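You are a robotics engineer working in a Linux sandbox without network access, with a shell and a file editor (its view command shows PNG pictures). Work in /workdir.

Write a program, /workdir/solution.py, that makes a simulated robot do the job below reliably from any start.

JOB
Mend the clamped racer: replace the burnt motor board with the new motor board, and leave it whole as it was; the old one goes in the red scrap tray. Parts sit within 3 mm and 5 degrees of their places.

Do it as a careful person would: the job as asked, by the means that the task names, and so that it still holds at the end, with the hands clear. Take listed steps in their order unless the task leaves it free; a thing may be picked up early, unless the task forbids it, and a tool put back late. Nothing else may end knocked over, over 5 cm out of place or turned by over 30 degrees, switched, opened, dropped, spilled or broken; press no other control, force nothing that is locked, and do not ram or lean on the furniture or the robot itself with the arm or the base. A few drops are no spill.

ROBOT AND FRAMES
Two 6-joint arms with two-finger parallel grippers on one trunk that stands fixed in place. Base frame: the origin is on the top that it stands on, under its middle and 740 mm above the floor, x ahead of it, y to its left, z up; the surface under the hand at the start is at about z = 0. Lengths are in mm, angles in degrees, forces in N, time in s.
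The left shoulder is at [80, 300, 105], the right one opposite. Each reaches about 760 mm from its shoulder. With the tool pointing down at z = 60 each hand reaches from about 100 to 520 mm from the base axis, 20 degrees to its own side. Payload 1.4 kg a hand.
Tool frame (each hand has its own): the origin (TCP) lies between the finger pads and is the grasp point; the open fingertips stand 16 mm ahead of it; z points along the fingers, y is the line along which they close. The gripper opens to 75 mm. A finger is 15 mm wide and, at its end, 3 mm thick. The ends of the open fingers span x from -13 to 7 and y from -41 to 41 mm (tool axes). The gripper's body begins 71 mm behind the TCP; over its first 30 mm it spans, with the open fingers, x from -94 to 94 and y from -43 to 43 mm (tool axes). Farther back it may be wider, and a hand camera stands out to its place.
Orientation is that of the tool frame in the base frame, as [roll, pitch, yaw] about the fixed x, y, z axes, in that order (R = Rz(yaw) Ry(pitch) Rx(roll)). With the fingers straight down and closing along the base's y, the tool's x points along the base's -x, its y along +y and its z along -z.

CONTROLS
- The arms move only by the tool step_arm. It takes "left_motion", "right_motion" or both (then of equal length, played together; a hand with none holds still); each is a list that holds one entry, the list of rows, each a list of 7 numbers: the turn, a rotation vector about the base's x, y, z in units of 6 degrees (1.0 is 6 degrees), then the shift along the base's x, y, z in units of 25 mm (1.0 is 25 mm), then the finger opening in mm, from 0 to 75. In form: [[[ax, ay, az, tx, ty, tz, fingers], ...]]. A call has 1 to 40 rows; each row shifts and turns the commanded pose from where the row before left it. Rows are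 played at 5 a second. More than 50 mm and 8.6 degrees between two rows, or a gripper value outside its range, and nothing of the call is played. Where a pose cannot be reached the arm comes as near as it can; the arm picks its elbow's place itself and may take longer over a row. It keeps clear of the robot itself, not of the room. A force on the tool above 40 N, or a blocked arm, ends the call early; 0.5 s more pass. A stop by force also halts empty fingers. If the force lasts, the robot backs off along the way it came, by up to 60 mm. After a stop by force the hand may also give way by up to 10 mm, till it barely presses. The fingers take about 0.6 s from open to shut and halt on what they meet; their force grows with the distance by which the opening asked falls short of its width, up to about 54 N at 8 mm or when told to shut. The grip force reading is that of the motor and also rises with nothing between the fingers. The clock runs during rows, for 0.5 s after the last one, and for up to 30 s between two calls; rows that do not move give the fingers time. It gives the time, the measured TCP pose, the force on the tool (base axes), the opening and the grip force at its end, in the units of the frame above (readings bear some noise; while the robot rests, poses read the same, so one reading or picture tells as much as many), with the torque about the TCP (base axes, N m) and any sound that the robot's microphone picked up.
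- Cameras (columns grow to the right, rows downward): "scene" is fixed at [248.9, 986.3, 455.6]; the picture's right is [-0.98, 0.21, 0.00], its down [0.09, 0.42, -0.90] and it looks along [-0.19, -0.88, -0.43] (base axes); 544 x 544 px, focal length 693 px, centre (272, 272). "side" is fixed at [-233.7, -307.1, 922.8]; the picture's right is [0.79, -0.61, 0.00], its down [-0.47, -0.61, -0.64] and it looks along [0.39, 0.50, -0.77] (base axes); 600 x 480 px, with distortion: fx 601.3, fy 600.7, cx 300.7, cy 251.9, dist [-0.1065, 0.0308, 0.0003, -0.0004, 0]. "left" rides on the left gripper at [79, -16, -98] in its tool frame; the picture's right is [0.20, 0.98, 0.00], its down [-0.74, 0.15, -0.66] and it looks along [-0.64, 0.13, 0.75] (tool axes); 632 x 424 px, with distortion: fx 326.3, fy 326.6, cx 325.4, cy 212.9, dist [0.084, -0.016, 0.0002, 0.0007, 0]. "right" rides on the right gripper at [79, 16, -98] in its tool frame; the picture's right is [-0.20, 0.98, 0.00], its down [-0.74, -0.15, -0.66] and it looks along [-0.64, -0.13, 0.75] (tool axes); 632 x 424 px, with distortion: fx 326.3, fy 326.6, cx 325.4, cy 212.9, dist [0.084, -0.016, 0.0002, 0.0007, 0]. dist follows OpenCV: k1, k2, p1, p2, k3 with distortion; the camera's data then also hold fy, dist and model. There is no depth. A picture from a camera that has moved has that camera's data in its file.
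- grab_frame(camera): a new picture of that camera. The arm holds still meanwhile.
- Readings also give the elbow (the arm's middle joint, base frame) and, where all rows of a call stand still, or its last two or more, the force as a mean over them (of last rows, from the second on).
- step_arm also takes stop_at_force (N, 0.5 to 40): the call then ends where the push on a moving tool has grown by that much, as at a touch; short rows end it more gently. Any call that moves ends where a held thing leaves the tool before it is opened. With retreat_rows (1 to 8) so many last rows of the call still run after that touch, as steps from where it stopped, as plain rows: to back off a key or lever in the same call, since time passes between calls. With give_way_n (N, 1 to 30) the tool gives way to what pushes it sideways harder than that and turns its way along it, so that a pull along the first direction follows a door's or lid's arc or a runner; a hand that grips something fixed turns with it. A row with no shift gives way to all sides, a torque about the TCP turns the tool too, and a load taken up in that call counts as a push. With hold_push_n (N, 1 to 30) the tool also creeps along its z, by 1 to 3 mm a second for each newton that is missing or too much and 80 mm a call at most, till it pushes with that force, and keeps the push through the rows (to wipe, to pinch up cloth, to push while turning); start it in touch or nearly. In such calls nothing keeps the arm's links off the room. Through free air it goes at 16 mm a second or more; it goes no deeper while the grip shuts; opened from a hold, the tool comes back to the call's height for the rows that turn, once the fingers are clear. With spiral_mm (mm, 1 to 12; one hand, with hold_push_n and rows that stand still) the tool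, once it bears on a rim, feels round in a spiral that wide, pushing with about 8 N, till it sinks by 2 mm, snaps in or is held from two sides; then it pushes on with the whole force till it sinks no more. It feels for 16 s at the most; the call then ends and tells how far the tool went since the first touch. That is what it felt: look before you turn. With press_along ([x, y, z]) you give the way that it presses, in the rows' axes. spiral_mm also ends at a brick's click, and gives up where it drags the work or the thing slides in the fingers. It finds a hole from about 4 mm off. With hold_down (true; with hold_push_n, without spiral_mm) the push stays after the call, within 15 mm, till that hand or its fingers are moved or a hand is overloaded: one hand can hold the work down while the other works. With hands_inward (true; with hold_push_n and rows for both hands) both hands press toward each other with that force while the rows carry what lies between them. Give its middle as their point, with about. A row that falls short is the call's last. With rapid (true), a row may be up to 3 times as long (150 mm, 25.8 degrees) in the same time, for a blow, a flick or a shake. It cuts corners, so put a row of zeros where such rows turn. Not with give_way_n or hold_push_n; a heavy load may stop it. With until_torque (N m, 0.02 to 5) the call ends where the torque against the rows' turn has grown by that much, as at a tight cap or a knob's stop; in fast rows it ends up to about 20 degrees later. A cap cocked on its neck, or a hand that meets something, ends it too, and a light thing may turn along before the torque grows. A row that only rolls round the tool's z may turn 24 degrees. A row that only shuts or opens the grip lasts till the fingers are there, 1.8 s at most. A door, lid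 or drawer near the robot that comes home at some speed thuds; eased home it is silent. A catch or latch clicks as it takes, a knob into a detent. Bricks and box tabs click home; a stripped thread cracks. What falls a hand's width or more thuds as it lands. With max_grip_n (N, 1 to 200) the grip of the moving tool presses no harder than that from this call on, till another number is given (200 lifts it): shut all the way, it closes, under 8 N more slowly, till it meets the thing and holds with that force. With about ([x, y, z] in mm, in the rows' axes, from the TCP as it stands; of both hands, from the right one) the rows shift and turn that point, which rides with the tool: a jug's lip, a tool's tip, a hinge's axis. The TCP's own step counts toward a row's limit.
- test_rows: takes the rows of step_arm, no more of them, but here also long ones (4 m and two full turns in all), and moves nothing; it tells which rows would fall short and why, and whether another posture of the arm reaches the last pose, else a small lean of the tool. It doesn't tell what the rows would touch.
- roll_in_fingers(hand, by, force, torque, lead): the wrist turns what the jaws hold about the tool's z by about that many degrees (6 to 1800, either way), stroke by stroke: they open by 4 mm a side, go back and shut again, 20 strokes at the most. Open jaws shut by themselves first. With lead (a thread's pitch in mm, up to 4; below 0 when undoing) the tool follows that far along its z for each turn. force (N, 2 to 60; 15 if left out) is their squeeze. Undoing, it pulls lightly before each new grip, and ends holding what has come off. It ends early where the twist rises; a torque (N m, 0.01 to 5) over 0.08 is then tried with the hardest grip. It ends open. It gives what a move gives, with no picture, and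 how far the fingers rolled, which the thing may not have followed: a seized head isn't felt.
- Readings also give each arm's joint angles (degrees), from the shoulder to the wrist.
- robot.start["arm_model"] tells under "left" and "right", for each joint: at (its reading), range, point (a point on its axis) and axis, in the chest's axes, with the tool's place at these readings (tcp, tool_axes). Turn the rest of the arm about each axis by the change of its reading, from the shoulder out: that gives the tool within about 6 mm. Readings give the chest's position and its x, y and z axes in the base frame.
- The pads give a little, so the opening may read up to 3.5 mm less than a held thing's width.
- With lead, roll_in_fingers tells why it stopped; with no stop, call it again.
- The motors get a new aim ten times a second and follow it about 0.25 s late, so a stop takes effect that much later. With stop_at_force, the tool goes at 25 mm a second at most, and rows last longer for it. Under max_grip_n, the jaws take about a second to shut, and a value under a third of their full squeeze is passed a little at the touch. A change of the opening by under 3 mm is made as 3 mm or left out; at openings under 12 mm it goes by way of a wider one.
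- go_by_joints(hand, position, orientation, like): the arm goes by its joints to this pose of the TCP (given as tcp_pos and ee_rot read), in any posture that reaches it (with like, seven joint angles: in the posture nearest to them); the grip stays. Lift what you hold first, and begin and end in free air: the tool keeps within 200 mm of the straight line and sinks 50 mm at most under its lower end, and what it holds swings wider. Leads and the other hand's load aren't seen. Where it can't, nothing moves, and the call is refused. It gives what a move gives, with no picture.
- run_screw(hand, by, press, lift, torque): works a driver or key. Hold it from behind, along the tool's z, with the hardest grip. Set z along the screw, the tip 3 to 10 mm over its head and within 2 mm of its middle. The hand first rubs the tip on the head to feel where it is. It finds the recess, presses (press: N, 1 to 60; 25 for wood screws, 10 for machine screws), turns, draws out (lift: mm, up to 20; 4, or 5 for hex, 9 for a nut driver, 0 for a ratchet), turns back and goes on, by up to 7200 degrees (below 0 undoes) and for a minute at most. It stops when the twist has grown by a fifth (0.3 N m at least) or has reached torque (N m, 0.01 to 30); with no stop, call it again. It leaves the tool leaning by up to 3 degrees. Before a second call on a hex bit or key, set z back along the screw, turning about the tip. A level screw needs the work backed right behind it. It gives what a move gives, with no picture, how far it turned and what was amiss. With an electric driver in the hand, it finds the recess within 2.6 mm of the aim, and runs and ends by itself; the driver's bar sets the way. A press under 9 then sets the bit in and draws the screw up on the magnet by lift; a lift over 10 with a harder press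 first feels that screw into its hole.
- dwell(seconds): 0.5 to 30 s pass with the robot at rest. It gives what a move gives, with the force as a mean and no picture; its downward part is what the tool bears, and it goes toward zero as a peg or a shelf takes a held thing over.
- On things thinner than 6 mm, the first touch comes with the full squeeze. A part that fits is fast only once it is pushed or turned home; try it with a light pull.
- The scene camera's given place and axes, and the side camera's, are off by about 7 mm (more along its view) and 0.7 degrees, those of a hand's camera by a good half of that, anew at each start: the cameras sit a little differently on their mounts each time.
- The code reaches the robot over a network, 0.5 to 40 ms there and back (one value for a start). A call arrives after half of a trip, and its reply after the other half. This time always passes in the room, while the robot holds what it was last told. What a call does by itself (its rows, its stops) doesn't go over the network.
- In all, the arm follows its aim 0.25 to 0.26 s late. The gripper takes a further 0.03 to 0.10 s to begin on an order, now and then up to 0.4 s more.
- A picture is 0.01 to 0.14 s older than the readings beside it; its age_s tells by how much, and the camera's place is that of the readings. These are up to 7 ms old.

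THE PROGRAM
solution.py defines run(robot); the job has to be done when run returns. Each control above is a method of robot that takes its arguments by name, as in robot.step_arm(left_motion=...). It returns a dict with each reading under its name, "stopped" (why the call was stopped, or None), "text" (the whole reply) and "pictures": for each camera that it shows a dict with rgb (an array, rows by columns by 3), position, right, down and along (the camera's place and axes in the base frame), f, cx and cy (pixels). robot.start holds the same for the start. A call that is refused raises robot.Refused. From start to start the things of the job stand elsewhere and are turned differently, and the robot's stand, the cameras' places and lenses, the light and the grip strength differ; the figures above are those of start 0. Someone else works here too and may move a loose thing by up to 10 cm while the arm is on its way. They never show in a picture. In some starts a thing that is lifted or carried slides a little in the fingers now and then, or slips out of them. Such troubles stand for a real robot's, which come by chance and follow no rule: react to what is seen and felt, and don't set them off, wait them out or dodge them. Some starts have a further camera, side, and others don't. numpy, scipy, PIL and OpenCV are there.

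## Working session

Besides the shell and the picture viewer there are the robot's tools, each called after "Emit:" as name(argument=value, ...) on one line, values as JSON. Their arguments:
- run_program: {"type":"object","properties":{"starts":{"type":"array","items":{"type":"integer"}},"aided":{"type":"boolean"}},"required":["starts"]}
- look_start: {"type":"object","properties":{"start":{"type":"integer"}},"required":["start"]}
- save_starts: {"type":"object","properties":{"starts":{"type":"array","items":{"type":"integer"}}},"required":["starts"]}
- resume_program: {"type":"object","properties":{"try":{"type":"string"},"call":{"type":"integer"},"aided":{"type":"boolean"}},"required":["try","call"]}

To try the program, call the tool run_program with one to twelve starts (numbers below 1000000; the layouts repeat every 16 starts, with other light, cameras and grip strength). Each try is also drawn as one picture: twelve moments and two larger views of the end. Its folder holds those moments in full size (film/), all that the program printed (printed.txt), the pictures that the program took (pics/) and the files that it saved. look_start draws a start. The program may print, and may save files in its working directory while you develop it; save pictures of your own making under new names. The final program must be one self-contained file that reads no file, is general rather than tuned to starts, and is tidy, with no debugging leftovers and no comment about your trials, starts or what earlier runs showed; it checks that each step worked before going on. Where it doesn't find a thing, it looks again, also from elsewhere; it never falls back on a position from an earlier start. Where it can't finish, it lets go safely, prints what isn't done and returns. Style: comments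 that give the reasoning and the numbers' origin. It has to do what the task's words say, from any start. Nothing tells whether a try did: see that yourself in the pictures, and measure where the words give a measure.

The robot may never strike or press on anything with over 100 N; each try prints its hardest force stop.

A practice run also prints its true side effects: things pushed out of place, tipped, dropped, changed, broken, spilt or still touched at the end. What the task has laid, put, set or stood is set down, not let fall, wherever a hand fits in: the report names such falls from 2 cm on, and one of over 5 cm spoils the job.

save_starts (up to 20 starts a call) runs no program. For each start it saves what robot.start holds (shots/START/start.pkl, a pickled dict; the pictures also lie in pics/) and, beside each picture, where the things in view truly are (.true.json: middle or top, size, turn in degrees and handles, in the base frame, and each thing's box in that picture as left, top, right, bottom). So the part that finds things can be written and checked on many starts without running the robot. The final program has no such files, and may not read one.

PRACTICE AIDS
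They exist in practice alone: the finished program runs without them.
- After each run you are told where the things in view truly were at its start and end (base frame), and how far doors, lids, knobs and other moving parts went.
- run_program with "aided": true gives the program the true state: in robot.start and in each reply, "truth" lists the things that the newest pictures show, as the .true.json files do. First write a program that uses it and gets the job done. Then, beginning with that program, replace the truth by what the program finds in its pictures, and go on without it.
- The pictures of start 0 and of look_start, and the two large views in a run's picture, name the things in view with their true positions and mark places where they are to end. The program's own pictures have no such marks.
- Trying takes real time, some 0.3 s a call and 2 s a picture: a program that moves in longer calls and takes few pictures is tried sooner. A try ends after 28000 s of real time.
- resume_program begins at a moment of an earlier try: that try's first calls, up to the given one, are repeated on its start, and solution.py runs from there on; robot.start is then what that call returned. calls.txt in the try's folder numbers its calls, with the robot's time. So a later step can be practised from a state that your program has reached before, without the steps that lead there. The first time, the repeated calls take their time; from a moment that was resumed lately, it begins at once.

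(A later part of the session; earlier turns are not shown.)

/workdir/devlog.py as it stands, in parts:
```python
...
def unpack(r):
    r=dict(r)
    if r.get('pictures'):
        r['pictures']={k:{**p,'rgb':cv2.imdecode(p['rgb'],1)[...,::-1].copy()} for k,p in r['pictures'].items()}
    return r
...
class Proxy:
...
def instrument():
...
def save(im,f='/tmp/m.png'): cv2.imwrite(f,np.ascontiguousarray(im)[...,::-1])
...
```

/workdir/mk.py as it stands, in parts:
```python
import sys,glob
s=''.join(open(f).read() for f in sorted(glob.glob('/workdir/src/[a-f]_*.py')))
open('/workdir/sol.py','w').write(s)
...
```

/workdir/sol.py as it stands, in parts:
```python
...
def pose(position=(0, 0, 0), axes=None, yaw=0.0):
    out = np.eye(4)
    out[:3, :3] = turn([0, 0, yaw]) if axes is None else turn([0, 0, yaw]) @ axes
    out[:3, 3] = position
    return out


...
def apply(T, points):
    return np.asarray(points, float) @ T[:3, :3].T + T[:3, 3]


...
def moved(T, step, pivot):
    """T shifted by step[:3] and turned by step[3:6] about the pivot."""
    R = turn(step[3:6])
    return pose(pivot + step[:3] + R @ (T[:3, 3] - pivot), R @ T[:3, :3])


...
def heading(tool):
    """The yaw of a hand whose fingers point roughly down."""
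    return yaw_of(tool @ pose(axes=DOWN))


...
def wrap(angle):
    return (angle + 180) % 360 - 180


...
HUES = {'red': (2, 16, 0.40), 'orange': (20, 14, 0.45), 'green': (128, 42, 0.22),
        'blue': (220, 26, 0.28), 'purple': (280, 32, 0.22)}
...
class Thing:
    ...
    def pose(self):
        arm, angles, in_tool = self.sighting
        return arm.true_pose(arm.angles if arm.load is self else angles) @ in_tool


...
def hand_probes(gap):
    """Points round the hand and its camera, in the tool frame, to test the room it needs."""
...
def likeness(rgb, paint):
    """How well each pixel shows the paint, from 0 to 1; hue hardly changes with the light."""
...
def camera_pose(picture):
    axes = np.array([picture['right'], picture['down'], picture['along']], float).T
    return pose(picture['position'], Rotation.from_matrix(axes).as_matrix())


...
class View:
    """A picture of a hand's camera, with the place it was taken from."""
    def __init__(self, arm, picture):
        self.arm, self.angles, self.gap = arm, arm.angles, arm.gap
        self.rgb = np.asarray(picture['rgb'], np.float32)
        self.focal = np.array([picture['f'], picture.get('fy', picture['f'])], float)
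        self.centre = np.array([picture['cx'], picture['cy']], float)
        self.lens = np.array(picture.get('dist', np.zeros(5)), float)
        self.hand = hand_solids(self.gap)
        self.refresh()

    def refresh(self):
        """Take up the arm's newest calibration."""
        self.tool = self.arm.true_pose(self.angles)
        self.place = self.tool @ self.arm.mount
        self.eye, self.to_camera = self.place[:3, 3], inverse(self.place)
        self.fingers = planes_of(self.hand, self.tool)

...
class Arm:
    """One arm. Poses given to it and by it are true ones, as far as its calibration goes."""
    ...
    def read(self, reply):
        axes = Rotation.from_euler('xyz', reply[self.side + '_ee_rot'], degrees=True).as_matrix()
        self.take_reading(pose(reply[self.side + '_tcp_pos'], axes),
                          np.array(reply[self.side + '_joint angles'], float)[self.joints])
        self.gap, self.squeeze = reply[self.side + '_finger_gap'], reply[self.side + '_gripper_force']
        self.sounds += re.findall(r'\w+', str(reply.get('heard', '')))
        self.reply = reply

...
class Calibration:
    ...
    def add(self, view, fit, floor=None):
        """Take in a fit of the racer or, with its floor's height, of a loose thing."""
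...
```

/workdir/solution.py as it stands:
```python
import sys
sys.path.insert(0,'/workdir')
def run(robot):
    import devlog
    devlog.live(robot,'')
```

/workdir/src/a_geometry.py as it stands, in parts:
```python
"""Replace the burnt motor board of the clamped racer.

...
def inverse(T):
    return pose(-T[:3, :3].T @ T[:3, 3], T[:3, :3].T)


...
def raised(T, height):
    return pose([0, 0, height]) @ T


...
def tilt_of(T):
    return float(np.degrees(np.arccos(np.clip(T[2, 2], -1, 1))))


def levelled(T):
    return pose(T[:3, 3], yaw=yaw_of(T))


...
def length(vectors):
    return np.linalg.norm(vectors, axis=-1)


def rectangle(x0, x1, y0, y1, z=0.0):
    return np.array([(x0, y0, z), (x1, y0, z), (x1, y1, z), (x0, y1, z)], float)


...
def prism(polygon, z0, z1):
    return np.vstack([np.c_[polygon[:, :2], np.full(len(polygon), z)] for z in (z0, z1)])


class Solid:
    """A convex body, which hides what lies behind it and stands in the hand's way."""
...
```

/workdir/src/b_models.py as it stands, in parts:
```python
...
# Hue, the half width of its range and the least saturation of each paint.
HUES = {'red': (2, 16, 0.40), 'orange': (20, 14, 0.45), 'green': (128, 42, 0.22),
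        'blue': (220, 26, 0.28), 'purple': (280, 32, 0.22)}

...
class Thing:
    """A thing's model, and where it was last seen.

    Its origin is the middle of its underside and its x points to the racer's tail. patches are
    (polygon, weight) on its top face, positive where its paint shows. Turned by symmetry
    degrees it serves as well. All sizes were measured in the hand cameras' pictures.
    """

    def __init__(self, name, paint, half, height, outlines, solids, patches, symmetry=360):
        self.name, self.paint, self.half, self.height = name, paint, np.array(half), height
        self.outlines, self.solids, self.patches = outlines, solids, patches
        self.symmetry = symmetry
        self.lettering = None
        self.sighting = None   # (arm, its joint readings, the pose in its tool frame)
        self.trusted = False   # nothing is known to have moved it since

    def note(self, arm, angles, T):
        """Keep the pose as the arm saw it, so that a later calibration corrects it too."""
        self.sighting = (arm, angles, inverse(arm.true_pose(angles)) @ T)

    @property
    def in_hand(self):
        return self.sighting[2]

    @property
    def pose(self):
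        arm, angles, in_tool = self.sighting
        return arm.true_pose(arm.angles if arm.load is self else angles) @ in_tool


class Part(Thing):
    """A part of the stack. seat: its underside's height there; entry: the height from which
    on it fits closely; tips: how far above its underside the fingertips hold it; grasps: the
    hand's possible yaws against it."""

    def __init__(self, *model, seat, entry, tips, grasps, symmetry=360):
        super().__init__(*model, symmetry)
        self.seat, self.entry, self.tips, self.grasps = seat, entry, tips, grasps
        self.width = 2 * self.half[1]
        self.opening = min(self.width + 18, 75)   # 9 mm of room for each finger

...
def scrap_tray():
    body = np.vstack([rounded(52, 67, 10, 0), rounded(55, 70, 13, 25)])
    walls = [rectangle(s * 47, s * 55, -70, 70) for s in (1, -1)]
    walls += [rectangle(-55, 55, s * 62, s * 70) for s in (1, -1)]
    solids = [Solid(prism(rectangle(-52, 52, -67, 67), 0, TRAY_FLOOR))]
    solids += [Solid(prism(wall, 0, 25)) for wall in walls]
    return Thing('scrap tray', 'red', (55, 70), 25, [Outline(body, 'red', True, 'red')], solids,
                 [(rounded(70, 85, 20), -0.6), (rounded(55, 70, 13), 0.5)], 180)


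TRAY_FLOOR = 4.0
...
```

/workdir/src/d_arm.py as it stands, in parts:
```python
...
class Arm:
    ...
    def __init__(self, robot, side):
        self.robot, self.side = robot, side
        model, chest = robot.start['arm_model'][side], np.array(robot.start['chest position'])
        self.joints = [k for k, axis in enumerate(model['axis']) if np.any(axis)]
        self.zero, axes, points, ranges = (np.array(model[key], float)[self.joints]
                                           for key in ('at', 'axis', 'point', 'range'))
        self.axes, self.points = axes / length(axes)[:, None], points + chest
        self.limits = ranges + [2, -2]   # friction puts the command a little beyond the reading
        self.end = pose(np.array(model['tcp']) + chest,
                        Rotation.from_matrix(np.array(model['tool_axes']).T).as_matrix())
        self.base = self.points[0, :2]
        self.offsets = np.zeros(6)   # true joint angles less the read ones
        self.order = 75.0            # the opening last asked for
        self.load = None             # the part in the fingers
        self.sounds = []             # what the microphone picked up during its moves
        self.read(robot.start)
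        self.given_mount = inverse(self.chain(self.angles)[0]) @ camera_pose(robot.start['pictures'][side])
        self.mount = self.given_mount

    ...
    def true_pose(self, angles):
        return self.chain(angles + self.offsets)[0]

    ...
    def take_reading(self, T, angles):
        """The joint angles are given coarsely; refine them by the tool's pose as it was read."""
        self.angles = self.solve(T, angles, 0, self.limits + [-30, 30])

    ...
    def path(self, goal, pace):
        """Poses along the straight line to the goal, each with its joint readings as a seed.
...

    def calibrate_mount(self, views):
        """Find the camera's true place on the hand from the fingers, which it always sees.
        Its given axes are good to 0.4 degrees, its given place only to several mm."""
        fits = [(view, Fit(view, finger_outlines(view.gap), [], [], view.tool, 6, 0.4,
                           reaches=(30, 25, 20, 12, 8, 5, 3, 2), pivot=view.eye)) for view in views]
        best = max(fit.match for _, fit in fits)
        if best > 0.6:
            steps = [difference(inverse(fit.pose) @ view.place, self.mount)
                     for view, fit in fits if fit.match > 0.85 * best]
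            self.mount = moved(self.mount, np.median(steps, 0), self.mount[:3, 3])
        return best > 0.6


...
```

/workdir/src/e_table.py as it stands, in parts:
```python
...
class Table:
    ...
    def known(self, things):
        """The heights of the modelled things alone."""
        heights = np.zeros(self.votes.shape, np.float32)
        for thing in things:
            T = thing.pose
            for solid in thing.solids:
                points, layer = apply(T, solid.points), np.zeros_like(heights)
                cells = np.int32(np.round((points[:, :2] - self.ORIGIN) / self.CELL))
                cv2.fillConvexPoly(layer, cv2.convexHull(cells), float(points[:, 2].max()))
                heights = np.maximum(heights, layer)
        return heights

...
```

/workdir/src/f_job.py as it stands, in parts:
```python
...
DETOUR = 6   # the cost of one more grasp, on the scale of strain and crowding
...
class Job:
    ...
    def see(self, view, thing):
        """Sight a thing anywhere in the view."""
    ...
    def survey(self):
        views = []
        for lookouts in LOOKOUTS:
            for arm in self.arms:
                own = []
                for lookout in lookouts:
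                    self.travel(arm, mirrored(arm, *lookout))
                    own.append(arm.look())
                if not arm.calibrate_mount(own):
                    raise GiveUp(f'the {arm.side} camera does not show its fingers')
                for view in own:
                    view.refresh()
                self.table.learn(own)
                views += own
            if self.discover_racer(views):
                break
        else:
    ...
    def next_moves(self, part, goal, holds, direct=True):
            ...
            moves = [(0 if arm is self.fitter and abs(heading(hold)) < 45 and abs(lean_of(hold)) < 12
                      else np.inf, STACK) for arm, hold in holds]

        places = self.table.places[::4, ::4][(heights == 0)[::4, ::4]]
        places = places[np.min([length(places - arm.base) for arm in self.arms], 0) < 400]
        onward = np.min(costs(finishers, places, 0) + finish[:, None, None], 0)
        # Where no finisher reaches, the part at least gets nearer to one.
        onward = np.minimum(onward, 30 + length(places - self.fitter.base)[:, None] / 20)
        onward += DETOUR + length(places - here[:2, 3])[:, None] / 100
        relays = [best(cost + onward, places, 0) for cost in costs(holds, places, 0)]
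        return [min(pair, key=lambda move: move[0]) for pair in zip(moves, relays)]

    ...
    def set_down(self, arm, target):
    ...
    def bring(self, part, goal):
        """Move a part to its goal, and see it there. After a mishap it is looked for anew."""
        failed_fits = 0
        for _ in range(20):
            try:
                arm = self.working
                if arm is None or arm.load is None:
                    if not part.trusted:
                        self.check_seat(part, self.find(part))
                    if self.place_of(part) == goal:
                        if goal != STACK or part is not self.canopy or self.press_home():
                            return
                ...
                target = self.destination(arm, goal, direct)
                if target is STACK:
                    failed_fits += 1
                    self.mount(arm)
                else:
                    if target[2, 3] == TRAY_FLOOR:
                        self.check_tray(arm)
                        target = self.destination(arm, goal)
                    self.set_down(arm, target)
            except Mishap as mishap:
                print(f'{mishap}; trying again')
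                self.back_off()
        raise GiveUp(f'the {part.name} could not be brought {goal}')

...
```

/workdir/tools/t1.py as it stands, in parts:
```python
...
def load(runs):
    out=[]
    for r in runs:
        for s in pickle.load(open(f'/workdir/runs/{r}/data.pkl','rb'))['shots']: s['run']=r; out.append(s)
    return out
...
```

```bash
cd /workdir && cat > tools/brief.sh <<'E'
#!/bin/bash
# brief.sh run [pattern]
grep -E '^(===| grasp| dest|survey|calls|Done|Stopped)|trying again| NO| seat check' runs/$1/log.txt | cut -c1-${2:-130}
E
chmod +x tools/brief.sh; for s in 21 22 23; do echo "## $s"; tools/brief.sh 024_start$s | head -42 | sed 's/ tilt 0.0//; s/motor board//' ; done
```

```text
## 21
 racer#17 NO (0.13/25 0.50/88 0.45/78 0.12/23 0.10/20 0.13/25)
survey done: offsets [-0.   0.7 -0.3  3.2  1.4  2.8] [ 0.  -0.1  0.1 -0.3  1.2 -0.2] racer [244.2  58.8   0. ] yaw 0.1
=== bring canopy on the table
 grasp left 0 lean 0
 dest [252. 204.   0.] yaw -29.9
=== bring flight controller on the table
 grasp left 0 lean 0
 dest [ 76. 124.   0.] yaw -0.0
=== bring burnt  in the tray
 grasp left 0 lean 0
 dest [238.1 356.7   4. ] yaw -0.1
 dest [108. 460.   0.] yaw 14.9
 grasp left 0 lean 0
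 see#89 burnt  NO (0.64/80)
the burnt  is not where it was; trying again
 grasp left 0 lean 0
 dest [108. 460.   0.] yaw 29.9
 held#107 [-0.8 -0.  18.1] [0. 0. 0.] NO [106.  458.5   4.2] yaw 30.0 tilt 0.4 (0.44/45 0.43/44 0.44/45 0.44/45 0.44/45 0.44/45 0.
 grasp left 90 lean 0
 see#115 burnt  NO ()
the burnt  is not where it was; trying again
 see#117 burnt  NO (0.11/11)
 grasp left 90 lean 0
 see#122 burnt  NO (0.06/7)
the burnt  is not where it was; trying again
 see#124 burnt  NO (0.08/8)
 grasp left 90 lean 0
 see#129 burnt  NO (0.06/6)
the burnt  is not where it was; trying again
 see#131 burnt  NO (0.07/7)
 grasp left 90 lean 0
 see#136 burnt  NO (0.06/7)
the burnt  is not where it was; trying again
 see#138 burnt  NO (0.07/7)
 grasp left 90 lean 0
 see#143 burnt  NO (0.06/6)
the burnt  is not where it was; trying again
 see#145 burnt  NO (0.09/9)
 grasp left 90 lean 0
 see#150 burnt  NO ()
the burnt  is not where it was; trying again
 see#152 burnt  NO (0.09/9)
## 22
 racer#17 NO (0.52/101 0.52/101 0.52/101 0.52/101 0.52/101 0.52/101)
survey done: offsets [-0.1  0.3  0.1 -0.2  0.8  1.3] [-0.9  0.   0.2  0.3 -0.5 -0.6] racer [207.3  58.7   0. ] yaw 0.3
=== bring canopy on the table
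 grasp left 0 lean 0
 dest [236. 204.   0.] yaw -59.6
=== bring flight controller on the table
 grasp left 0 lean 0
 dest [316. 252.   0.] yaw 0.2
=== bring burnt  in the tray
 grasp left 0 lean 0
 dest [ 60. 140.   0.] yaw 0.1
 grasp right 90 lean -8
 see#123 burnt  NO ()
the burnt  is not where it was; trying again
 grasp left -90 lean 8
 dest [-36. 188.   0.] yaw 15.2
the left hand does not fit where the burnt  was to go; trying again
 dest [ 44. 140.   0.] yaw -89.8
the left hand does not fit where the burnt  was to go; trying again
 dest [ 60. 140.   0.] yaw 90.2
 grasp left -90 lean 0
 dest [195.7 368.4   4. ] yaw 75.2
 dest [191.3 366.6   4. ] yaw 75.2
=== bring new  on the racer
 grasp right -90 lean 0
 dest [204. -84.   0.] yaw -134.8
 grasp left 0 lean 0
 dest on the racer
 seat check new  [-0.1  0.4  0.2  0.1  0.5  0.3] True
=== bring flight controller on the racer
 grasp left 0 lean 0
 dest on the racer
 seat check flight controller [-0.4 -0.1  0.8 -0.2  0.1 -0.3] True
=== bring canopy on the racer
 grasp left 0 lean 0
 dest on the racer
 seat check canopy [ 0.9 -0.2  0.7 -0.  -0.   0.2] True
Done: the new  is in the racer, the burnt one in the tray.
calls 305 pics 53 cpu 48.3 offsets [-0.8  0.1  0.4 -0.2  1.   0.7] [-0.8  0.7  0.  -0.4 -0.5 -0.3]
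## 23
 racer#17 NO (0.27/45 0.47/81 0.28/46 0.47/81 0.28/46 0.22/36)
survey done: offsets [ 0.  -0.  -0.5 -3.   2.6  2.1] [-0. -0.  0.  0.  0. -0.] racer [271.1  61.9   0. ] yaw 0.7
=== bring canopy on the table
 grasp left 0 lean 0
 dest [124.  76.   0.] yaw -29.2
=== bring flight controller on the table
 grasp left 0 lean 0
 dest [284. 204.   0.] yaw -44.3
=== bring burnt  in the tray
 grasp left 0 lean 0
 dest [188. 220.   0.] yaw -89.4
 grasp left 0 lean 0
 dest [188. 220.   0.] yaw -89.5
 grasp left 0 lean 0
 dest [188. 220.   0.] yaw -89.5
 grasp left 0 lean 0
 dest [263.5 357.7   4. ] yaw 0.4
 dest [156. 428.   0.] yaw -14.6
 grasp left 0 lean 0
 dest [140. 444.   0.] yaw 0.3
 grasp left 0 lean 0
 dest [140. 444.   0.] yaw 0.2
 grasp left 0 lean 0
 dest [140. 444.   0.] yaw 0.1
 grasp left 0 lean 0
 dest [140. 444.   0.] yaw 0.0
 grasp left 0 lean 0
 dest [140. 444.   0.] yaw -0.1
 grasp left 0 lean 0
 dest [253.9 352.5   4. ] yaw -0.2
 dest [253.4 351.4   4. ] yaw -0.2
=== bring new  on the racer
 grasp left 0 lean 0
 dest on the racer
 seat check new  [ 0.1  0.1  0.4  0.1  0.5 -0. ] True
=== bring flight controller on the racer
 grasp left 0 lean 0
 dest on the racer
 seat check flight controller [-0.5  0.2  0.5  0.2 -0.1 -0.1] True
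=== bring canopy on the racer
 grasp left 0 lean 0
 dest on the racer
```

```bash
cd /workdir && cat > tools/pics.py <<'E'
import sys,pickle,glob,cv2,numpy as np
sys.path.insert(0,'/workdir'); import devlog
ims=[]; cache={}
for a in sys.argv[1:]:
    if not a.isdigit(): run=a; continue
    if run not in cache: cache[run]=pickle.load(open(glob.glob(f'/workdir/runs/{run}')[0]+'/tape.pkl','rb'))
    r=devlog.unpack(cache[run]['calls'][int(a)-1][2]); im=list(r['pictures'].values())[0]['rgb'].copy()
    cv2.putText(im,a,(5,20),0,.6,(255,255,0),2); ims.append(im)
n=2 if len(ims)<=4 else 3
while len(ims)%n: ims.append(ims[0]*0)
im=np.vstack([np.hstack(ims[i:i+n]) for i in range(0,len(ims),n)])
if n==3: im=cv2.resize(im,None,fx=.75,fy=.75,interpolation=cv2.INTER_AREA)
devlog.save(im)
E
grep -n -B3 -A1 "see#89\|see#115\|see#117" runs/024_start21/log.txt | cut -c1-200; python tools/pics.py 024_start21 89 107 115 117
```

```text
112- see#86 burnt motor board [106.6 461.2   1.9] yaw 15.6 tilt 3.1 (0.98/110)
113-  #87 t145.5 l n4 d[ -0.7   1.  -43.9]  p[116.  474.5  40.5] F[ 0.8 -0.2  1.3] gap 60.1/0.0  
114-  #88 t146.2 l n1 d[ 0.4 -1.6 -5.7]  p[115.2 472.7  34.9] F[-1.  -0.8 -0.2] gap 60.1/0.1  
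115: see#89 burnt motor board NO (0.64/80)
116-the burnt motor board is not where it was; trying again
--
148- grasp left 90 lean 0
149-- pick burnt motor board
150-  #114 t177.1 l n16 d[-4.4 -0.1  5.2]  p[111.8 473.   83.7] F[-0.5  1.   1. ] gap 60.1/0.0  
151: see#115 burnt motor board NO ()
152-the burnt motor board is not where it was; trying again
153-  #116 t178.4 l n3 d[-0.  -0.2 21.7]  p[112.1 469.5 101.9] F[ 1.2 -0.4 -0.9] gap 60.1/0.0  
154-- find burnt motor board
155: see#117 burnt motor board NO (0.11/11)
156-  #118 t180.8 l n8 d[ -9.1 -23.6  26.8]  p[101.1 447.  129.1] F[-0.8  0.1 -2. ] gap 60.1/0.1  
```

View /tmp/m.png

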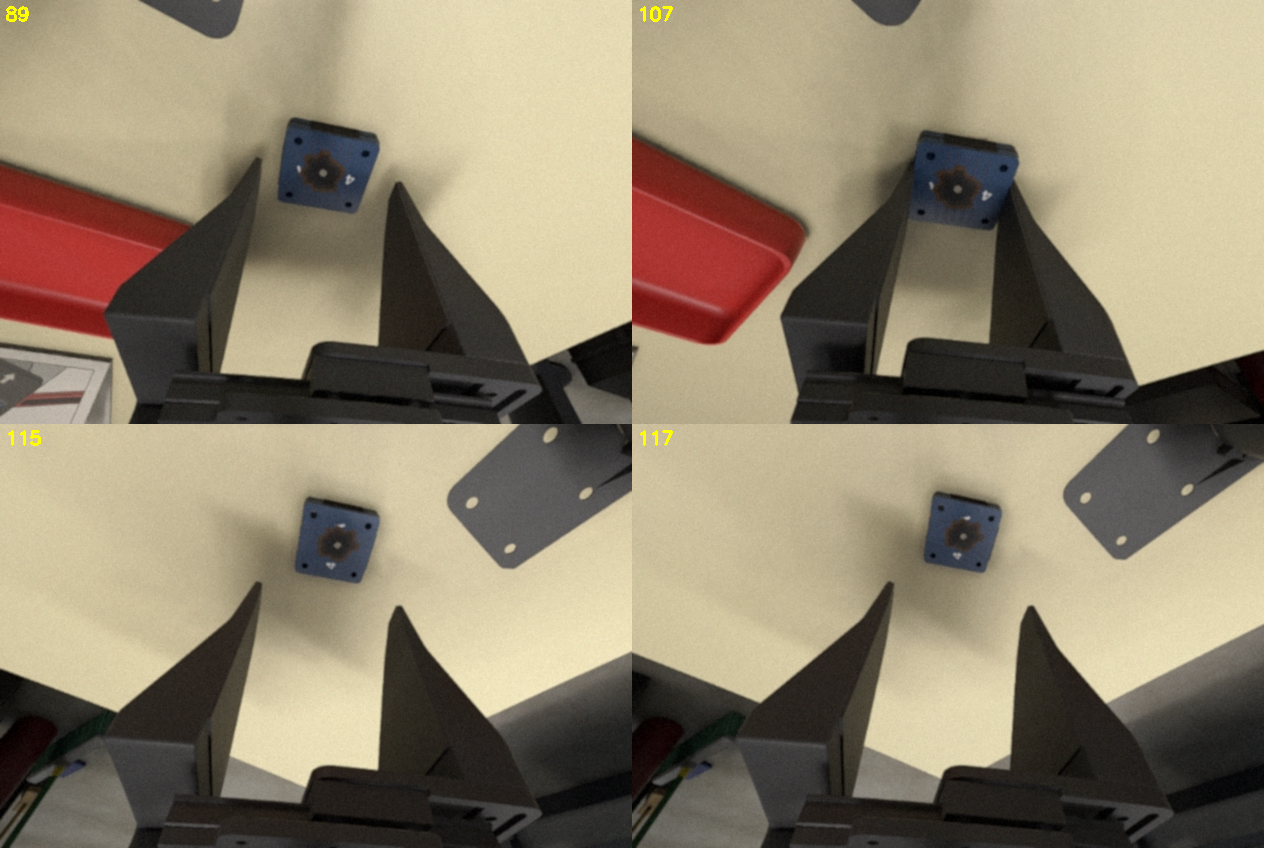

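```bash
cd /workdir && cat > tools/col.py <<'E'
import sys,pickle,glob,cv2,re,numpy as np
sys.path.insert(0,'/workdir'); import devlog
from sol import *
def hsv(c): return cv2.cvtColor(np.float32(c).reshape(1,1,3),cv2.COLOR_RGB2HSV).ravel().round(2)
np.set_printoptions(precision=2,suppress=True)
seen=set()
for d in sorted(glob.glob('runs/02[4-9]_start*'))+sorted(glob.glob('runs/023_start*'))+glob.glob('runs/014*'):
    s=d.split('start')[1]
    if s in seen: continue
    seen.add(s)
    L=open(d+'/log.txt').read(); t=pickle.load(open(d+'/tape.pkl','rb'))
    n=int(re.findall(r'racer#(\d+)',L[L.index('=== bring burnt'):])[1])
    side,p=list(devlog.unpack(t['calls'][n-1][2])['pictures'].items())[0]
    roi=cv2.blur(p['rgb'],(5,5))[120:210,280:370].reshape(-1,3).astype(float)
    k=roi[:,2]-roi[:,0]; b=np.median(roi[k>np.percentile(k,70)],0)
    F=[];T=[]
    for m in ((2,4,6,8,10) if side=='left' else (13,15,17,19,21)):
        im=devlog.unpack(t['calls'][m-1][2])['pictures']
        if not im: continue
        im=im[side]['rgb']
        F.append(im[370:420,200:500].reshape(-1,3)); T.append(im[20:200].reshape(-1,3))
    if not F: continue
    f=np.vstack(F).astype(float); f=f[f.max(1)<90].mean(0); tb=np.median(np.vstack(T),0)
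    print(s,side,'finger',f.round(),f/f[1],'table',tb,tb/tb[1],'burnt',b,hsv(b)[:2],'byF',hsv(b/f*f[1])[:2],'byT',hsv(b/tb*tb[1]*[1.05,1,.78])[:2])
E
python tools/col.py
```

```text
17 left finger [32. 31. 28.] [1.02 1.   0.9 ] table [156. 144. 117.] [1.08 1.   0.81] burnt [32. 42. 59.] [217.78   0.46] byF [221.4    0.52] byT [214.28   0.45]
18 left finger [32. 30. 27.] [1.07 1.   0.88] table [152. 137. 109.] [1.11 1.   0.8 ] burnt [30. 40. 54.] [215.     0.44] byF [218.42   0.54] byT [211.63   0.46]
21 left finger [37. 35. 31.] [1.06 1.   0.9 ] table [182. 168. 137.] [1.08 1.   0.82] burnt [39. 50. 67.] [216.43   0.42] byF [218.95   0.51] byT [212.15   0.41]
22 left finger [30. 29. 27.] [1.   1.   0.92] table [160. 156. 136.] [1.03 1.   0.87] burnt [41. 55. 78.] [217.3    0.47] byF [220.7    0.52] byT [211.9   0.4]
23 left finger [35. 36. 32.] [0.97 1.   0.88] table [168. 164. 138.] [1.02 1.   0.84] burnt [38. 52. 68.] [212.     0.44] byF [219.76   0.5 ] byT [207.49   0.38]
24 left finger [33. 31. 26.] [1.05 1.   0.83] table [195. 181. 143.] [1.08 1.   0.79] burnt [45. 59. 77.] [213.75   0.42] byF [220.45   0.54] byT [211.75   0.42]
19 left finger [36. 34. 32.] [1.05 1.   0.93] table [179. 165. 140.] [1.08 1.   0.85] burnt [47. 58. 78.] [218.71   0.4 ] byF [219.51   0.47] byT [211.37   0.37]
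20 left finger [27. 27. 23.] [1.01 1.   0.85] table [133. 127. 101.] [1.05 1.   0.8 ] burnt [28. 40. 54.] [212.31   0.48] byF [219.58   0.57] byT [211.25   0.47]
15 right finger [31. 30. 27.] [1.02 1.   0.89] table [138. 131. 108.] [1.05 1.   0.82] burnt [41. 52. 71.] [218.     0.42] byF [222.25   0.5 ] byT [214.61   0.39]
0 left finger [40. 37. 32.] [1.09 1.   0.88] table [167. 147. 119.] [1.14 1.   0.81] burnt [36. 47. 63.] [215.56   0.43] byF [218.51   0.54] byT [209.97   0.45]
```

```bash
cd /workdir && python - <<'E'
import pickle,devlog,cv2,numpy as np
np.set_printoptions(precision=2,suppress=True)
def hsv(c): return cv2.cvtColor(np.float32(c).reshape(1,1,3),cv2.COLOR_RGB2HSV).ravel()
t=pickle.load(open('runs/024_start21/tape.pkl','rb'))
f=np.array([1.06,1,.9])
for n,pts in ((89,[(300,160),(340,200),(355,165),(300,135)]),(115,[(315,110),(335,150),(360,118),(540,80)]),(117,[(308,105),(330,140),(352,108)])):
    im=cv2.blur(devlog.unpack(t['calls'][n-1][2])['pictures']['left']['rgb'],(3,3))
    for u,v in pts: print(n,im[v,u],hsv(im[v,u]),hsv(im[v,u]/f))
L=open('runs/024_start21/log.txt').read()
import re
n=int(re.findall(r'racer#(\d+)',L[L.index('=== bring burnt'):])[0])
im=devlog.unpack(t['calls'][n-1][2])['pictures']['left']['rgb']
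im2=devlog.unpack(t['calls'][114][2])['pictures']['left']['rgb']
def sat(im):
    h=cv2.cvtColor(np.float32(cv2.blur(im,(3,3))/f),cv2.COLOR_RGB2HSV)
    s=h[...,1]*h[...,2]/(h[...,2]+8)*(np.abs(h[...,0]-220)<26)
    return cv2.applyColorMap(np.uint8(np.clip(s/.6,0,1)*255),cv2.COLORMAP_JET)[...,::-1]
devlog.save(np.vstack([np.hstack([im,sat(im)]),np.hstack([im2,sat(im2)])]))
E
```

```text
89 [47 59 77] [216.     0.39  77.  ] [218.66   0.48  85.56]
89 [56 61 72] [221.25   0.22  72.  ] [221.96   0.34  80.  ]
89 [54 68 92] [217.89   0.41  92.  ] [220.04   0.5  102.22]
89 [46 59 76] [214.     0.39  76.  ] [217.19   0.49  84.44]
115 [54 61 78] [222.5    0.31  78.  ] [223.11   0.41  86.67]
115 [56 63 76] [219.     0.26  76.  ] [220.7    0.37  84.44]
115 [70 75 89] [224.21   0.21  89.  ] [223.63   0.33  98.89]
115 [93 90 91] [340.     0.03  93.  ] [229.84   0.13 101.11]
117 [55 64 81] [219.23   0.32  81.  ] [220.93   0.42  90.  ]
117 [54 60 73] [221.05   0.26  73.  ] [221.99   0.37  81.11]
117 [69 76 92] [221.74   0.25  92.  ] [222.38   0.36 102.22]
```

View /tmp/m.png

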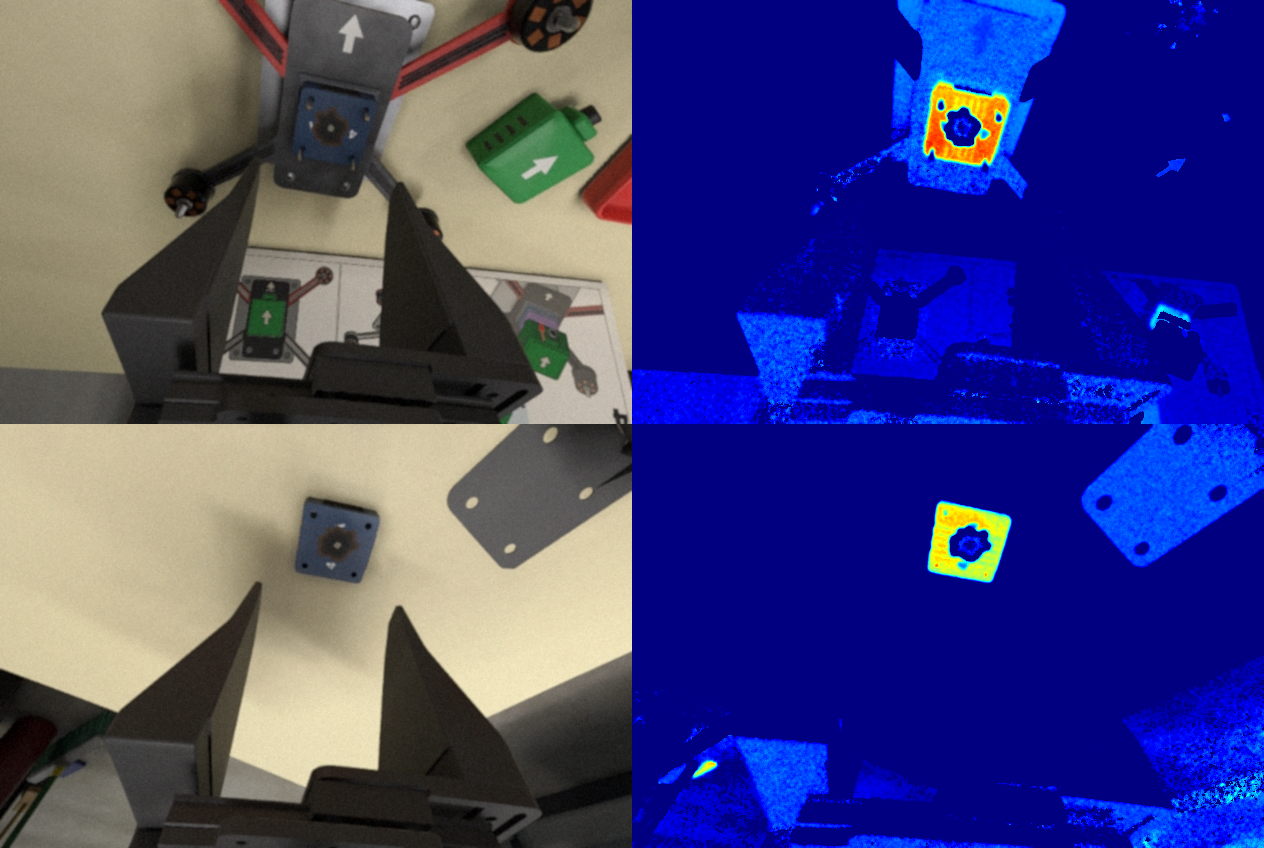

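```bash
cd /workdir && cat > tools/col2.py <<'E'
import sys,pickle,glob,cv2,re,numpy as np
sys.path.insert(0,'/workdir'); import devlog
from sol import *
np.set_printoptions(precision=2,suppress=True)
seen=set()
for d in sorted(glob.glob('runs/02[4-9]_start*'))+sorted(glob.glob('runs/023_start*'))+glob.glob('runs/014*'):
    s=d.split('start')[1]
    if s in seen: continue
    seen.add(s)
    L=open(d+'/log.txt').read(); t=pickle.load(open(d+'/tape.pkl','rb')); st=devlog.unpack(t['start'])
    out=[]
    W={}
    for side in ('left','right'):
        f=np.median(st['pictures'][side]['rgb'][-40:,200:430].reshape(-1,3),0); f2=st['pictures'][side]['rgb'][-40:,200:430].reshape(-1,3).mean(0); W[side]=f2/f2[1]
    for paint,pat in (('green',r'see#(\d+) canopy \['),('purple',r'see#(\d+) flight controller \['),('blue',r'see#(\d+) new motor board \['),('red',r'see#(\d+) scrap tray \['),('orange',r'racer#(2[4-8]) \[')):
        ns=re.findall(pat,L)
        if not ns: continue
        side,p=list(devlog.unpack(t['calls'][int(ns[-1])-1][2])['pictures'].items())[0]
        im=cv2.blur(np.float32(p['rgb']),(3,3)); m=likeness(im,paint)>.5
        if paint=='orange': m&=cv2.dilate(np.uint8(likeness(im,'red')>.5)&np.uint8(cv2.cvtColor(im,cv2.COLOR_RGB2HSV)[...,0]<6),np.ones((5,5)))==0
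        m=cv2.erode(np.uint8(m),np.ones((3,3)))>0
        if not m.any(): continue
        h=cv2.cvtColor(np.float32(im/W[side]),cv2.COLOR_RGB2HSV)[m]
        out.append(f"{paint[0]} {np.median(wrap(h[:,0]-HUES[paint][0]))+HUES[paint][0]:.0f} {np.percentile(h[:,1]*h[:,2]/(h[:,2]+8),20):.2f}")
    print(s,W['left'],W['right'],' | '.join(out))
E
python tools/col2.py
```

```text
17 [1.04 1.   0.87] [1.06 1.   0.85] g 144 0.45 | p 258 0.57 | b 223 0.61 | r -1 0.57 | o 7 0.53
18 [1.11 1.   0.88] [0.97 1.   0.93] g 142 0.49 | p 257 0.57 | b 222 0.63 | r -1 0.57 | o 7 0.51
21 [1.07 1.   0.87] [1.05 1.   0.83] g 140 0.46 | p 259 0.54 | b 226 0.50 | r -1 0.57 | o 7 0.52
22 [1.03 1.   0.88] [1.06 1.   0.88] g 146 0.47 | p 255 0.57 | b 224 0.62 | r -4 0.55 | o 5 0.53
23 [0.97 1.   0.88] [1.05 1.   0.85] g 142 0.44 | p 259 0.56 | b 223 0.58 | r -2 0.58 | o 7 0.57
24 [1.04 1.   0.87] [1.03 1.   0.84] g 140 0.44 | p 260 0.55 | b 223 0.58 | r 0 0.57 | o 7 0.52
19 [1.09 1.   0.89] [1.07 1.   0.88] g 144 0.48 | p 258 0.53 | b 223 0.65 | r -4 0.54 | o 6 0.50
20 [1.06 1.   0.8 ] [1.11 1.   0.86] g 147 0.47 | p 254 0.59 | b 224 0.63 | r -4 0.55 | o 6 0.52
15 [1.05 1.   0.91] [0.98 1.   0.98] g 133 0.40 | p 266 0.52 | b 222 0.55 | r 0 0.60 | o 10 0.56
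0 [1.08 1.   0.85] [1.13 1.   0.85] g 141 0.45 | p 259 0.57 | b 223 0.61 | r -2 0.57 | o 7 0.50
```

```bash
cd /workdir && cat > tools/ed.py <<'E'
def sub(f,a,b,n=1):
    s=open(f).read(); assert s.count(a)>=1,(f,a); assert n!=1 or s.count(a)==1,(f,a,s.count(a)); open(f,'w').write(s.replace(a,b))
def between(f,a,b,new):
    s=open(f).read(); i=s.index(a); j=s.index(b,i); open(f,'w').write(s[:i]+new+s[j:])
A,B,C,D,E,F=['/workdir/src/'+x for x in ('a_geometry.py','b_models.py','c_vision.py','d_arm.py','e_table.py','f_job.py')]
E
python - <<'E'
from tools.ed import *
sub(B,"""HUES = {'red': (2, 16, 0.40), 'orange': (20, 14, 0.45), 'green': (128, 42, 0.22),
        'blue': (220, 26, 0.28), 'purple': (280, 32, 0.22)}""","""HUES = {'red': (0, 16, 0.36), 'orange': (18, 14, 0.42), 'green': (136, 42, 0.22),
        'blue': (218, 23, 0.20), 'purple': (272, 27, 0.22)}""")
sub(C,"self.rgb = np.asarray(picture['rgb'], np.float32)","self.raw = np.asarray(picture['rgb'], np.float32)")
sub(C,'''        self.tool = self.arm.true_pose(self.angles)
''','''        self.rgb = self.raw * self.arm.gains
        self.tool = self.arm.true_pose(self.angles)
''')
sub(D,"        self.order = 75.0 ","        self.gains = np.ones(3, np.float32)   # they take the colour cast out of its camera\n        self.order = 75.0 ")
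sub(D,'''    def calibrate_mount(self, views):''','''    def calibrate_colours(self, views):
        """The lower edge of every picture shows the gripper's body. It is a neutral grey, on
        which the table throws 2 % more red and 5 % less blue."""
        grey = np.mean([view.raw[-40:, 200:430] for view in views], (0, 1, 2))
        self.gains = np.float32([1.02, 1, 0.95] * grey[1:2] / grey)

    def calibrate_mount(self, views):''')
sub(F,'''                if not arm.calibrate_mount(own):''','''                arm.calibrate_colours(own)
                if not arm.calibrate_mount(own):''')
sub(E,'''            T = thing.pose
            for solid in thing.solids:''','''            T = thing.lying
            if T[2, 3] < 15 and tilt_of(T) < 5:   # it stands on the table
                T = raised(T, -T[2, 3])
            for solid in thing.solids:''')
sub(B,'''
    @property
    def lying(self):
        """Its pose; a tilt under 5 degrees is put down to the camera."""
        return levelled(self.pose) if tilt_of(self.pose) < 5 else self.pose
''','')
sub(B,'''        return arm.true_pose(arm.angles if arm.load is self else angles) @ in_tool
''','''        return arm.true_pose(arm.angles if arm.load is self else angles) @ in_tool

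    @property
    def lying(self):
        """Its pose; a tilt under 5 degrees is put down to the camera."""
        T = self.pose
        return levelled(T) if tilt_of(T) < 5 else T
''')
sub(B,"solids = [Solid(prism(rectangle(-52, 52, -67, 67), 0, TRAY_FLOOR))]","solids = [Solid(prism(rectangle(-52, 52, -67, 67), 0, TRAY_FLOOR - 1))]")
sub(F,"onward += DETOUR + length(","onward += DETOUR * (1 + part.rests) + length(")
sub(B,"        self.width = 2 * self.half[1]\n","        self.rests = 0   # how often it was set down on its present way\n        self.width = 2 * self.half[1]\n")
sub(F,"        failed_fits = 0\n        for _","        failed_fits = part.rests = 0\n        for _")
sub(F,'''                    self.set_down(arm, target)
''','''                    self.set_down(arm, target)
                    part.rests += 1
''')
E
cat > tools/off.py <<'E'
"""offline views from tapes: job,view=setup(run); view(n)"""
import sys,pickle,glob,re,numpy as np,io,contextlib
sys.path.insert(0,'/workdir'); import devlog,sol
from sol import *
def setup(run):
    t=pickle.load(open(f'/workdir/runs/{run}/tape.pkl','rb'))
    devlog.instrument(); px=devlog.Proxy(None,t); devlog.PX[0]=px
    job=Job(px); arms={a.side:a for a in job.arms}
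    def view(n):
        side,p=list(devlog.unpack(t['calls'][n-1][2])['pictures'].items())[0]
        a=arms[side]; a.read([r for c,k,r in t['calls'][:n] if c=='step_arm'][-1])
        a.take_reading(camera_pose(p)@inverse(a.given_mount),a.angles)
        v=View(a,p); v.n=n; return v
    own={'left':[],'right':[]}
    for n,(c,k,r) in enumerate(t['calls']):
        if c=='grab_frame' and len(own[k['camera']])<5: own[k['camera']].append(view(n+1))
    with contextlib.redirect_stdout(io.StringIO()):
      for s,a in arms.items(): a.calibrate_colours(own[s]); a.calibrate_mount(own[s])
    m=re.findall(r'offsets \[(.*?)\] \[(.*?)\]',open(f'/workdir/runs/{run}/log.txt').read())[-1]
    for a,o in zip(job.arms,m): a.offsets=np.array(o.split(),float)
    job.tape=t
    return job,view
E
python mk.py && python - <<'E'
from tools.off import *
job,view=setup('024_start21')
for n in (86,89,115,117,122,129): job.see(view(n),job.burnt) if job.stack.count(job.burnt)==0 else (job.stack.clear(),job.see(view(n),job.burnt))
E
for s in 21 22 23; do python devlog.py 024_start$s -q | grep -E "racer#|see#|DIVER" | head -14 | cut -c1-110 > /tmp/a; grep -E "racer#|see#" runs/024_start$s/log.txt | head -14 | sed 's/.*(/(/' | cut -c1-50 > /tmp/b; paste <(sed 's/\[.*(/(/' /tmp/a | cut -c1-70) /tmp/b | column -t -s$'\t' | head -12; done
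```

```text
 see#86 burnt motor board [118.2 464.5  -0.4] yaw 12.7 tilt 0.4 (0.99/110)
 see#89 burnt motor board [117.7 461.7  -0.4] yaw 12.8 tilt 0.4 (0.93/118)
 see#115 burnt motor board [114.9 461.1   0.8] yaw 27.8 tilt 1.0 (0.99/110 0.33/46)
 see#117 burnt motor board [115.7 461.1   1. ] yaw 27.7 tilt 1.4 (1.00/105 0.09/12)
 see#122 burnt motor board [113.3 461.6   0.9] yaw 27.7 tilt 1.7 (1.00/110 0.24/33)
 see#129 burnt motor board [112.5 461.8   0.4] yaw 27.7 tilt 1.2 (1.00/109 0.26/36)bash: column: command not found
bash: column: command not found
bash: column: command not found
```

```bash
cd /workdir && cat > tools/leaf.py <<'E'
"""least distance of hand/wrist to the true leaflet along the commanded paths"""
import sys,pickle,glob,json,numpy as np
sys.path.insert(0,'/workdir'); import devlog
from sol import *
def check(d):
    s=int(d.split('start')[1])%16
    L=[x for x in json.load(open(f'/workdir/shots/{s}/pics/000_scene.true.json'))['things'] if x['name']=='leaflet'][0]
    T=pose([*L['centre'][:2],0],yaw=L['yaw']+90)
    planes=Solid(apply(T,[(x,y,z) for y in (-210,210) for x,z in ((-96,0),(96,0),(57,265),(63,262))])).planes
    t=pickle.load(open(d+'/tape.pkl','rb'))
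    class R: start=devlog.unpack(t['start'])
    arms={k:Arm(R,k) for k in ('left','right')}; res=[]
    for n,(c,k,r) in enumerate(t['calls']):
        if c!='step_arm': continue
        side='left' if 'left_motion' in k else 'right'; a=arms[side]; P=a.tool; best=(999,)
        for row in ([] if r['stopped'] else k[side+'_motion'][0]):
            P=moved(P,np.r_[np.array(row[3:6])*25,np.array(row[:3])*6],P[:3,3])
            h=(apply(P,hand_probes(row[6]))@planes[:,:3].T+planes[:,3]).max(1).min()
            c6=apply(P,[-46,0,-130]); b=c6[:2]-a.base; b=np.r_[b/length(b),0]
            W=np.array([c6,c6+[0,0,35],c6+[0,0,35]+45*b,c6+[0,0,110]+10*b])
            w=(W@planes[:,:3].T+planes[:,3]).max(1).min()-42
            best=min(best,(round(min(h,w)),'hand' if h<w else 'wrist',n+1,side[0],P[:3,3].round().astype(int).tolist(),round(heading(P))))
        res.append(best); a.read(r)
    return sorted(res)[:2]
for a in sys.argv[1:]:
    for d in sorted(glob.glob(f'/workdir/runs/{a}*')): print(d.split('/')[-1],check(d))
E
python tools/leaf.py 024 023_start19 023_start20 014_start0 014_start15
```

```text
024_start17 [(17, 'hand', 133, 'l', [304, 232, 26], -1), (18, 'hand', 44, 'l', [305, 231, 28], -1)]
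024_start18 [(29, 'hand', 253, 'l', [349, 182, 27], 1), (29, 'hand', 254, 'l', [349, 181, 27], 1)]
024_start21 [(72, 'hand', 42, 'l', [262, 197, 27], -33), (77, 'hand', 43, 'l', [262, 197, 38], -33)]
024_start22 [(-4, 'hand', 259, 'l', [316, 251, 18], -1), (-3, 'hand', 58, 'l', [315, 249, 18], -1)]
024_start23 [(28, 'hand', 58, 'l', [266, 205, 19], -46), (28, 'hand', 265, 'l', [267, 205, 19], -47)]
024_start24 [(96, 'hand', 1, 'l', [383, 299, 119], 6), (129, 'hand', 149, 'r', [241, -214, 18], 1)]
023_start19 [(29, 'hand', 60, 'l', [324, 233, 17], 0), (35, 'hand', 61, 'l', [322, 233, 29], 0)]
023_start20 [(22, 'hand', 1, 'l', [374, 230, 136], 6), (24, 'hand', 131, 'l', [304, 253, 16], 0)]
014_start0 [(16, 'hand', 1, 'l', [299, 299, 134], 6), (21, 'hand', 147, 'l', [217, 313, 26], -42)]
014_start15 [(13, 'hand', 57, 'r', [337, -322, 18], -18), (15, 'hand', 131, 'r', [336, -323, 18], -18)]
```

```bash
cd /workdir; wc -l src/*.py; ls runs | tail -20; cat mk.py
```

```text
  140 src/a_geometry.py
  224 src/b_models.py
  231 src/c_vision.py
  247 src/d_arm.py
  105 src/e_table.py
  602 src/f_job.py
 1549 total
017_start0
018_start0
019_start22
020_start22
021_start22
022_start22
023_start17
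023_start18
023_start19
023_start20
023_start21
023_start22
023_start23
023_start24
024_start17
024_start18
024_start21
024_start22
024_start23
024_start24
import sys,glob
s=''.join(open(f).read() for f in sorted(glob.glob('/workdir/src/[a-f]_*.py')))
open('/workdir/sol.py','w').write(s)
if 'final' in sys.argv: open('/workdir/solution.py','w').write(s)
else:
    arg=' '.join(sys.argv[1:])
    open('/workdir/solution.py','w').write(f"import sys\nsys.path.insert(0,'/workdir')\ndef run(robot):\n    import devlog\n    devlog.live(robot,{arg!r})\n")
```

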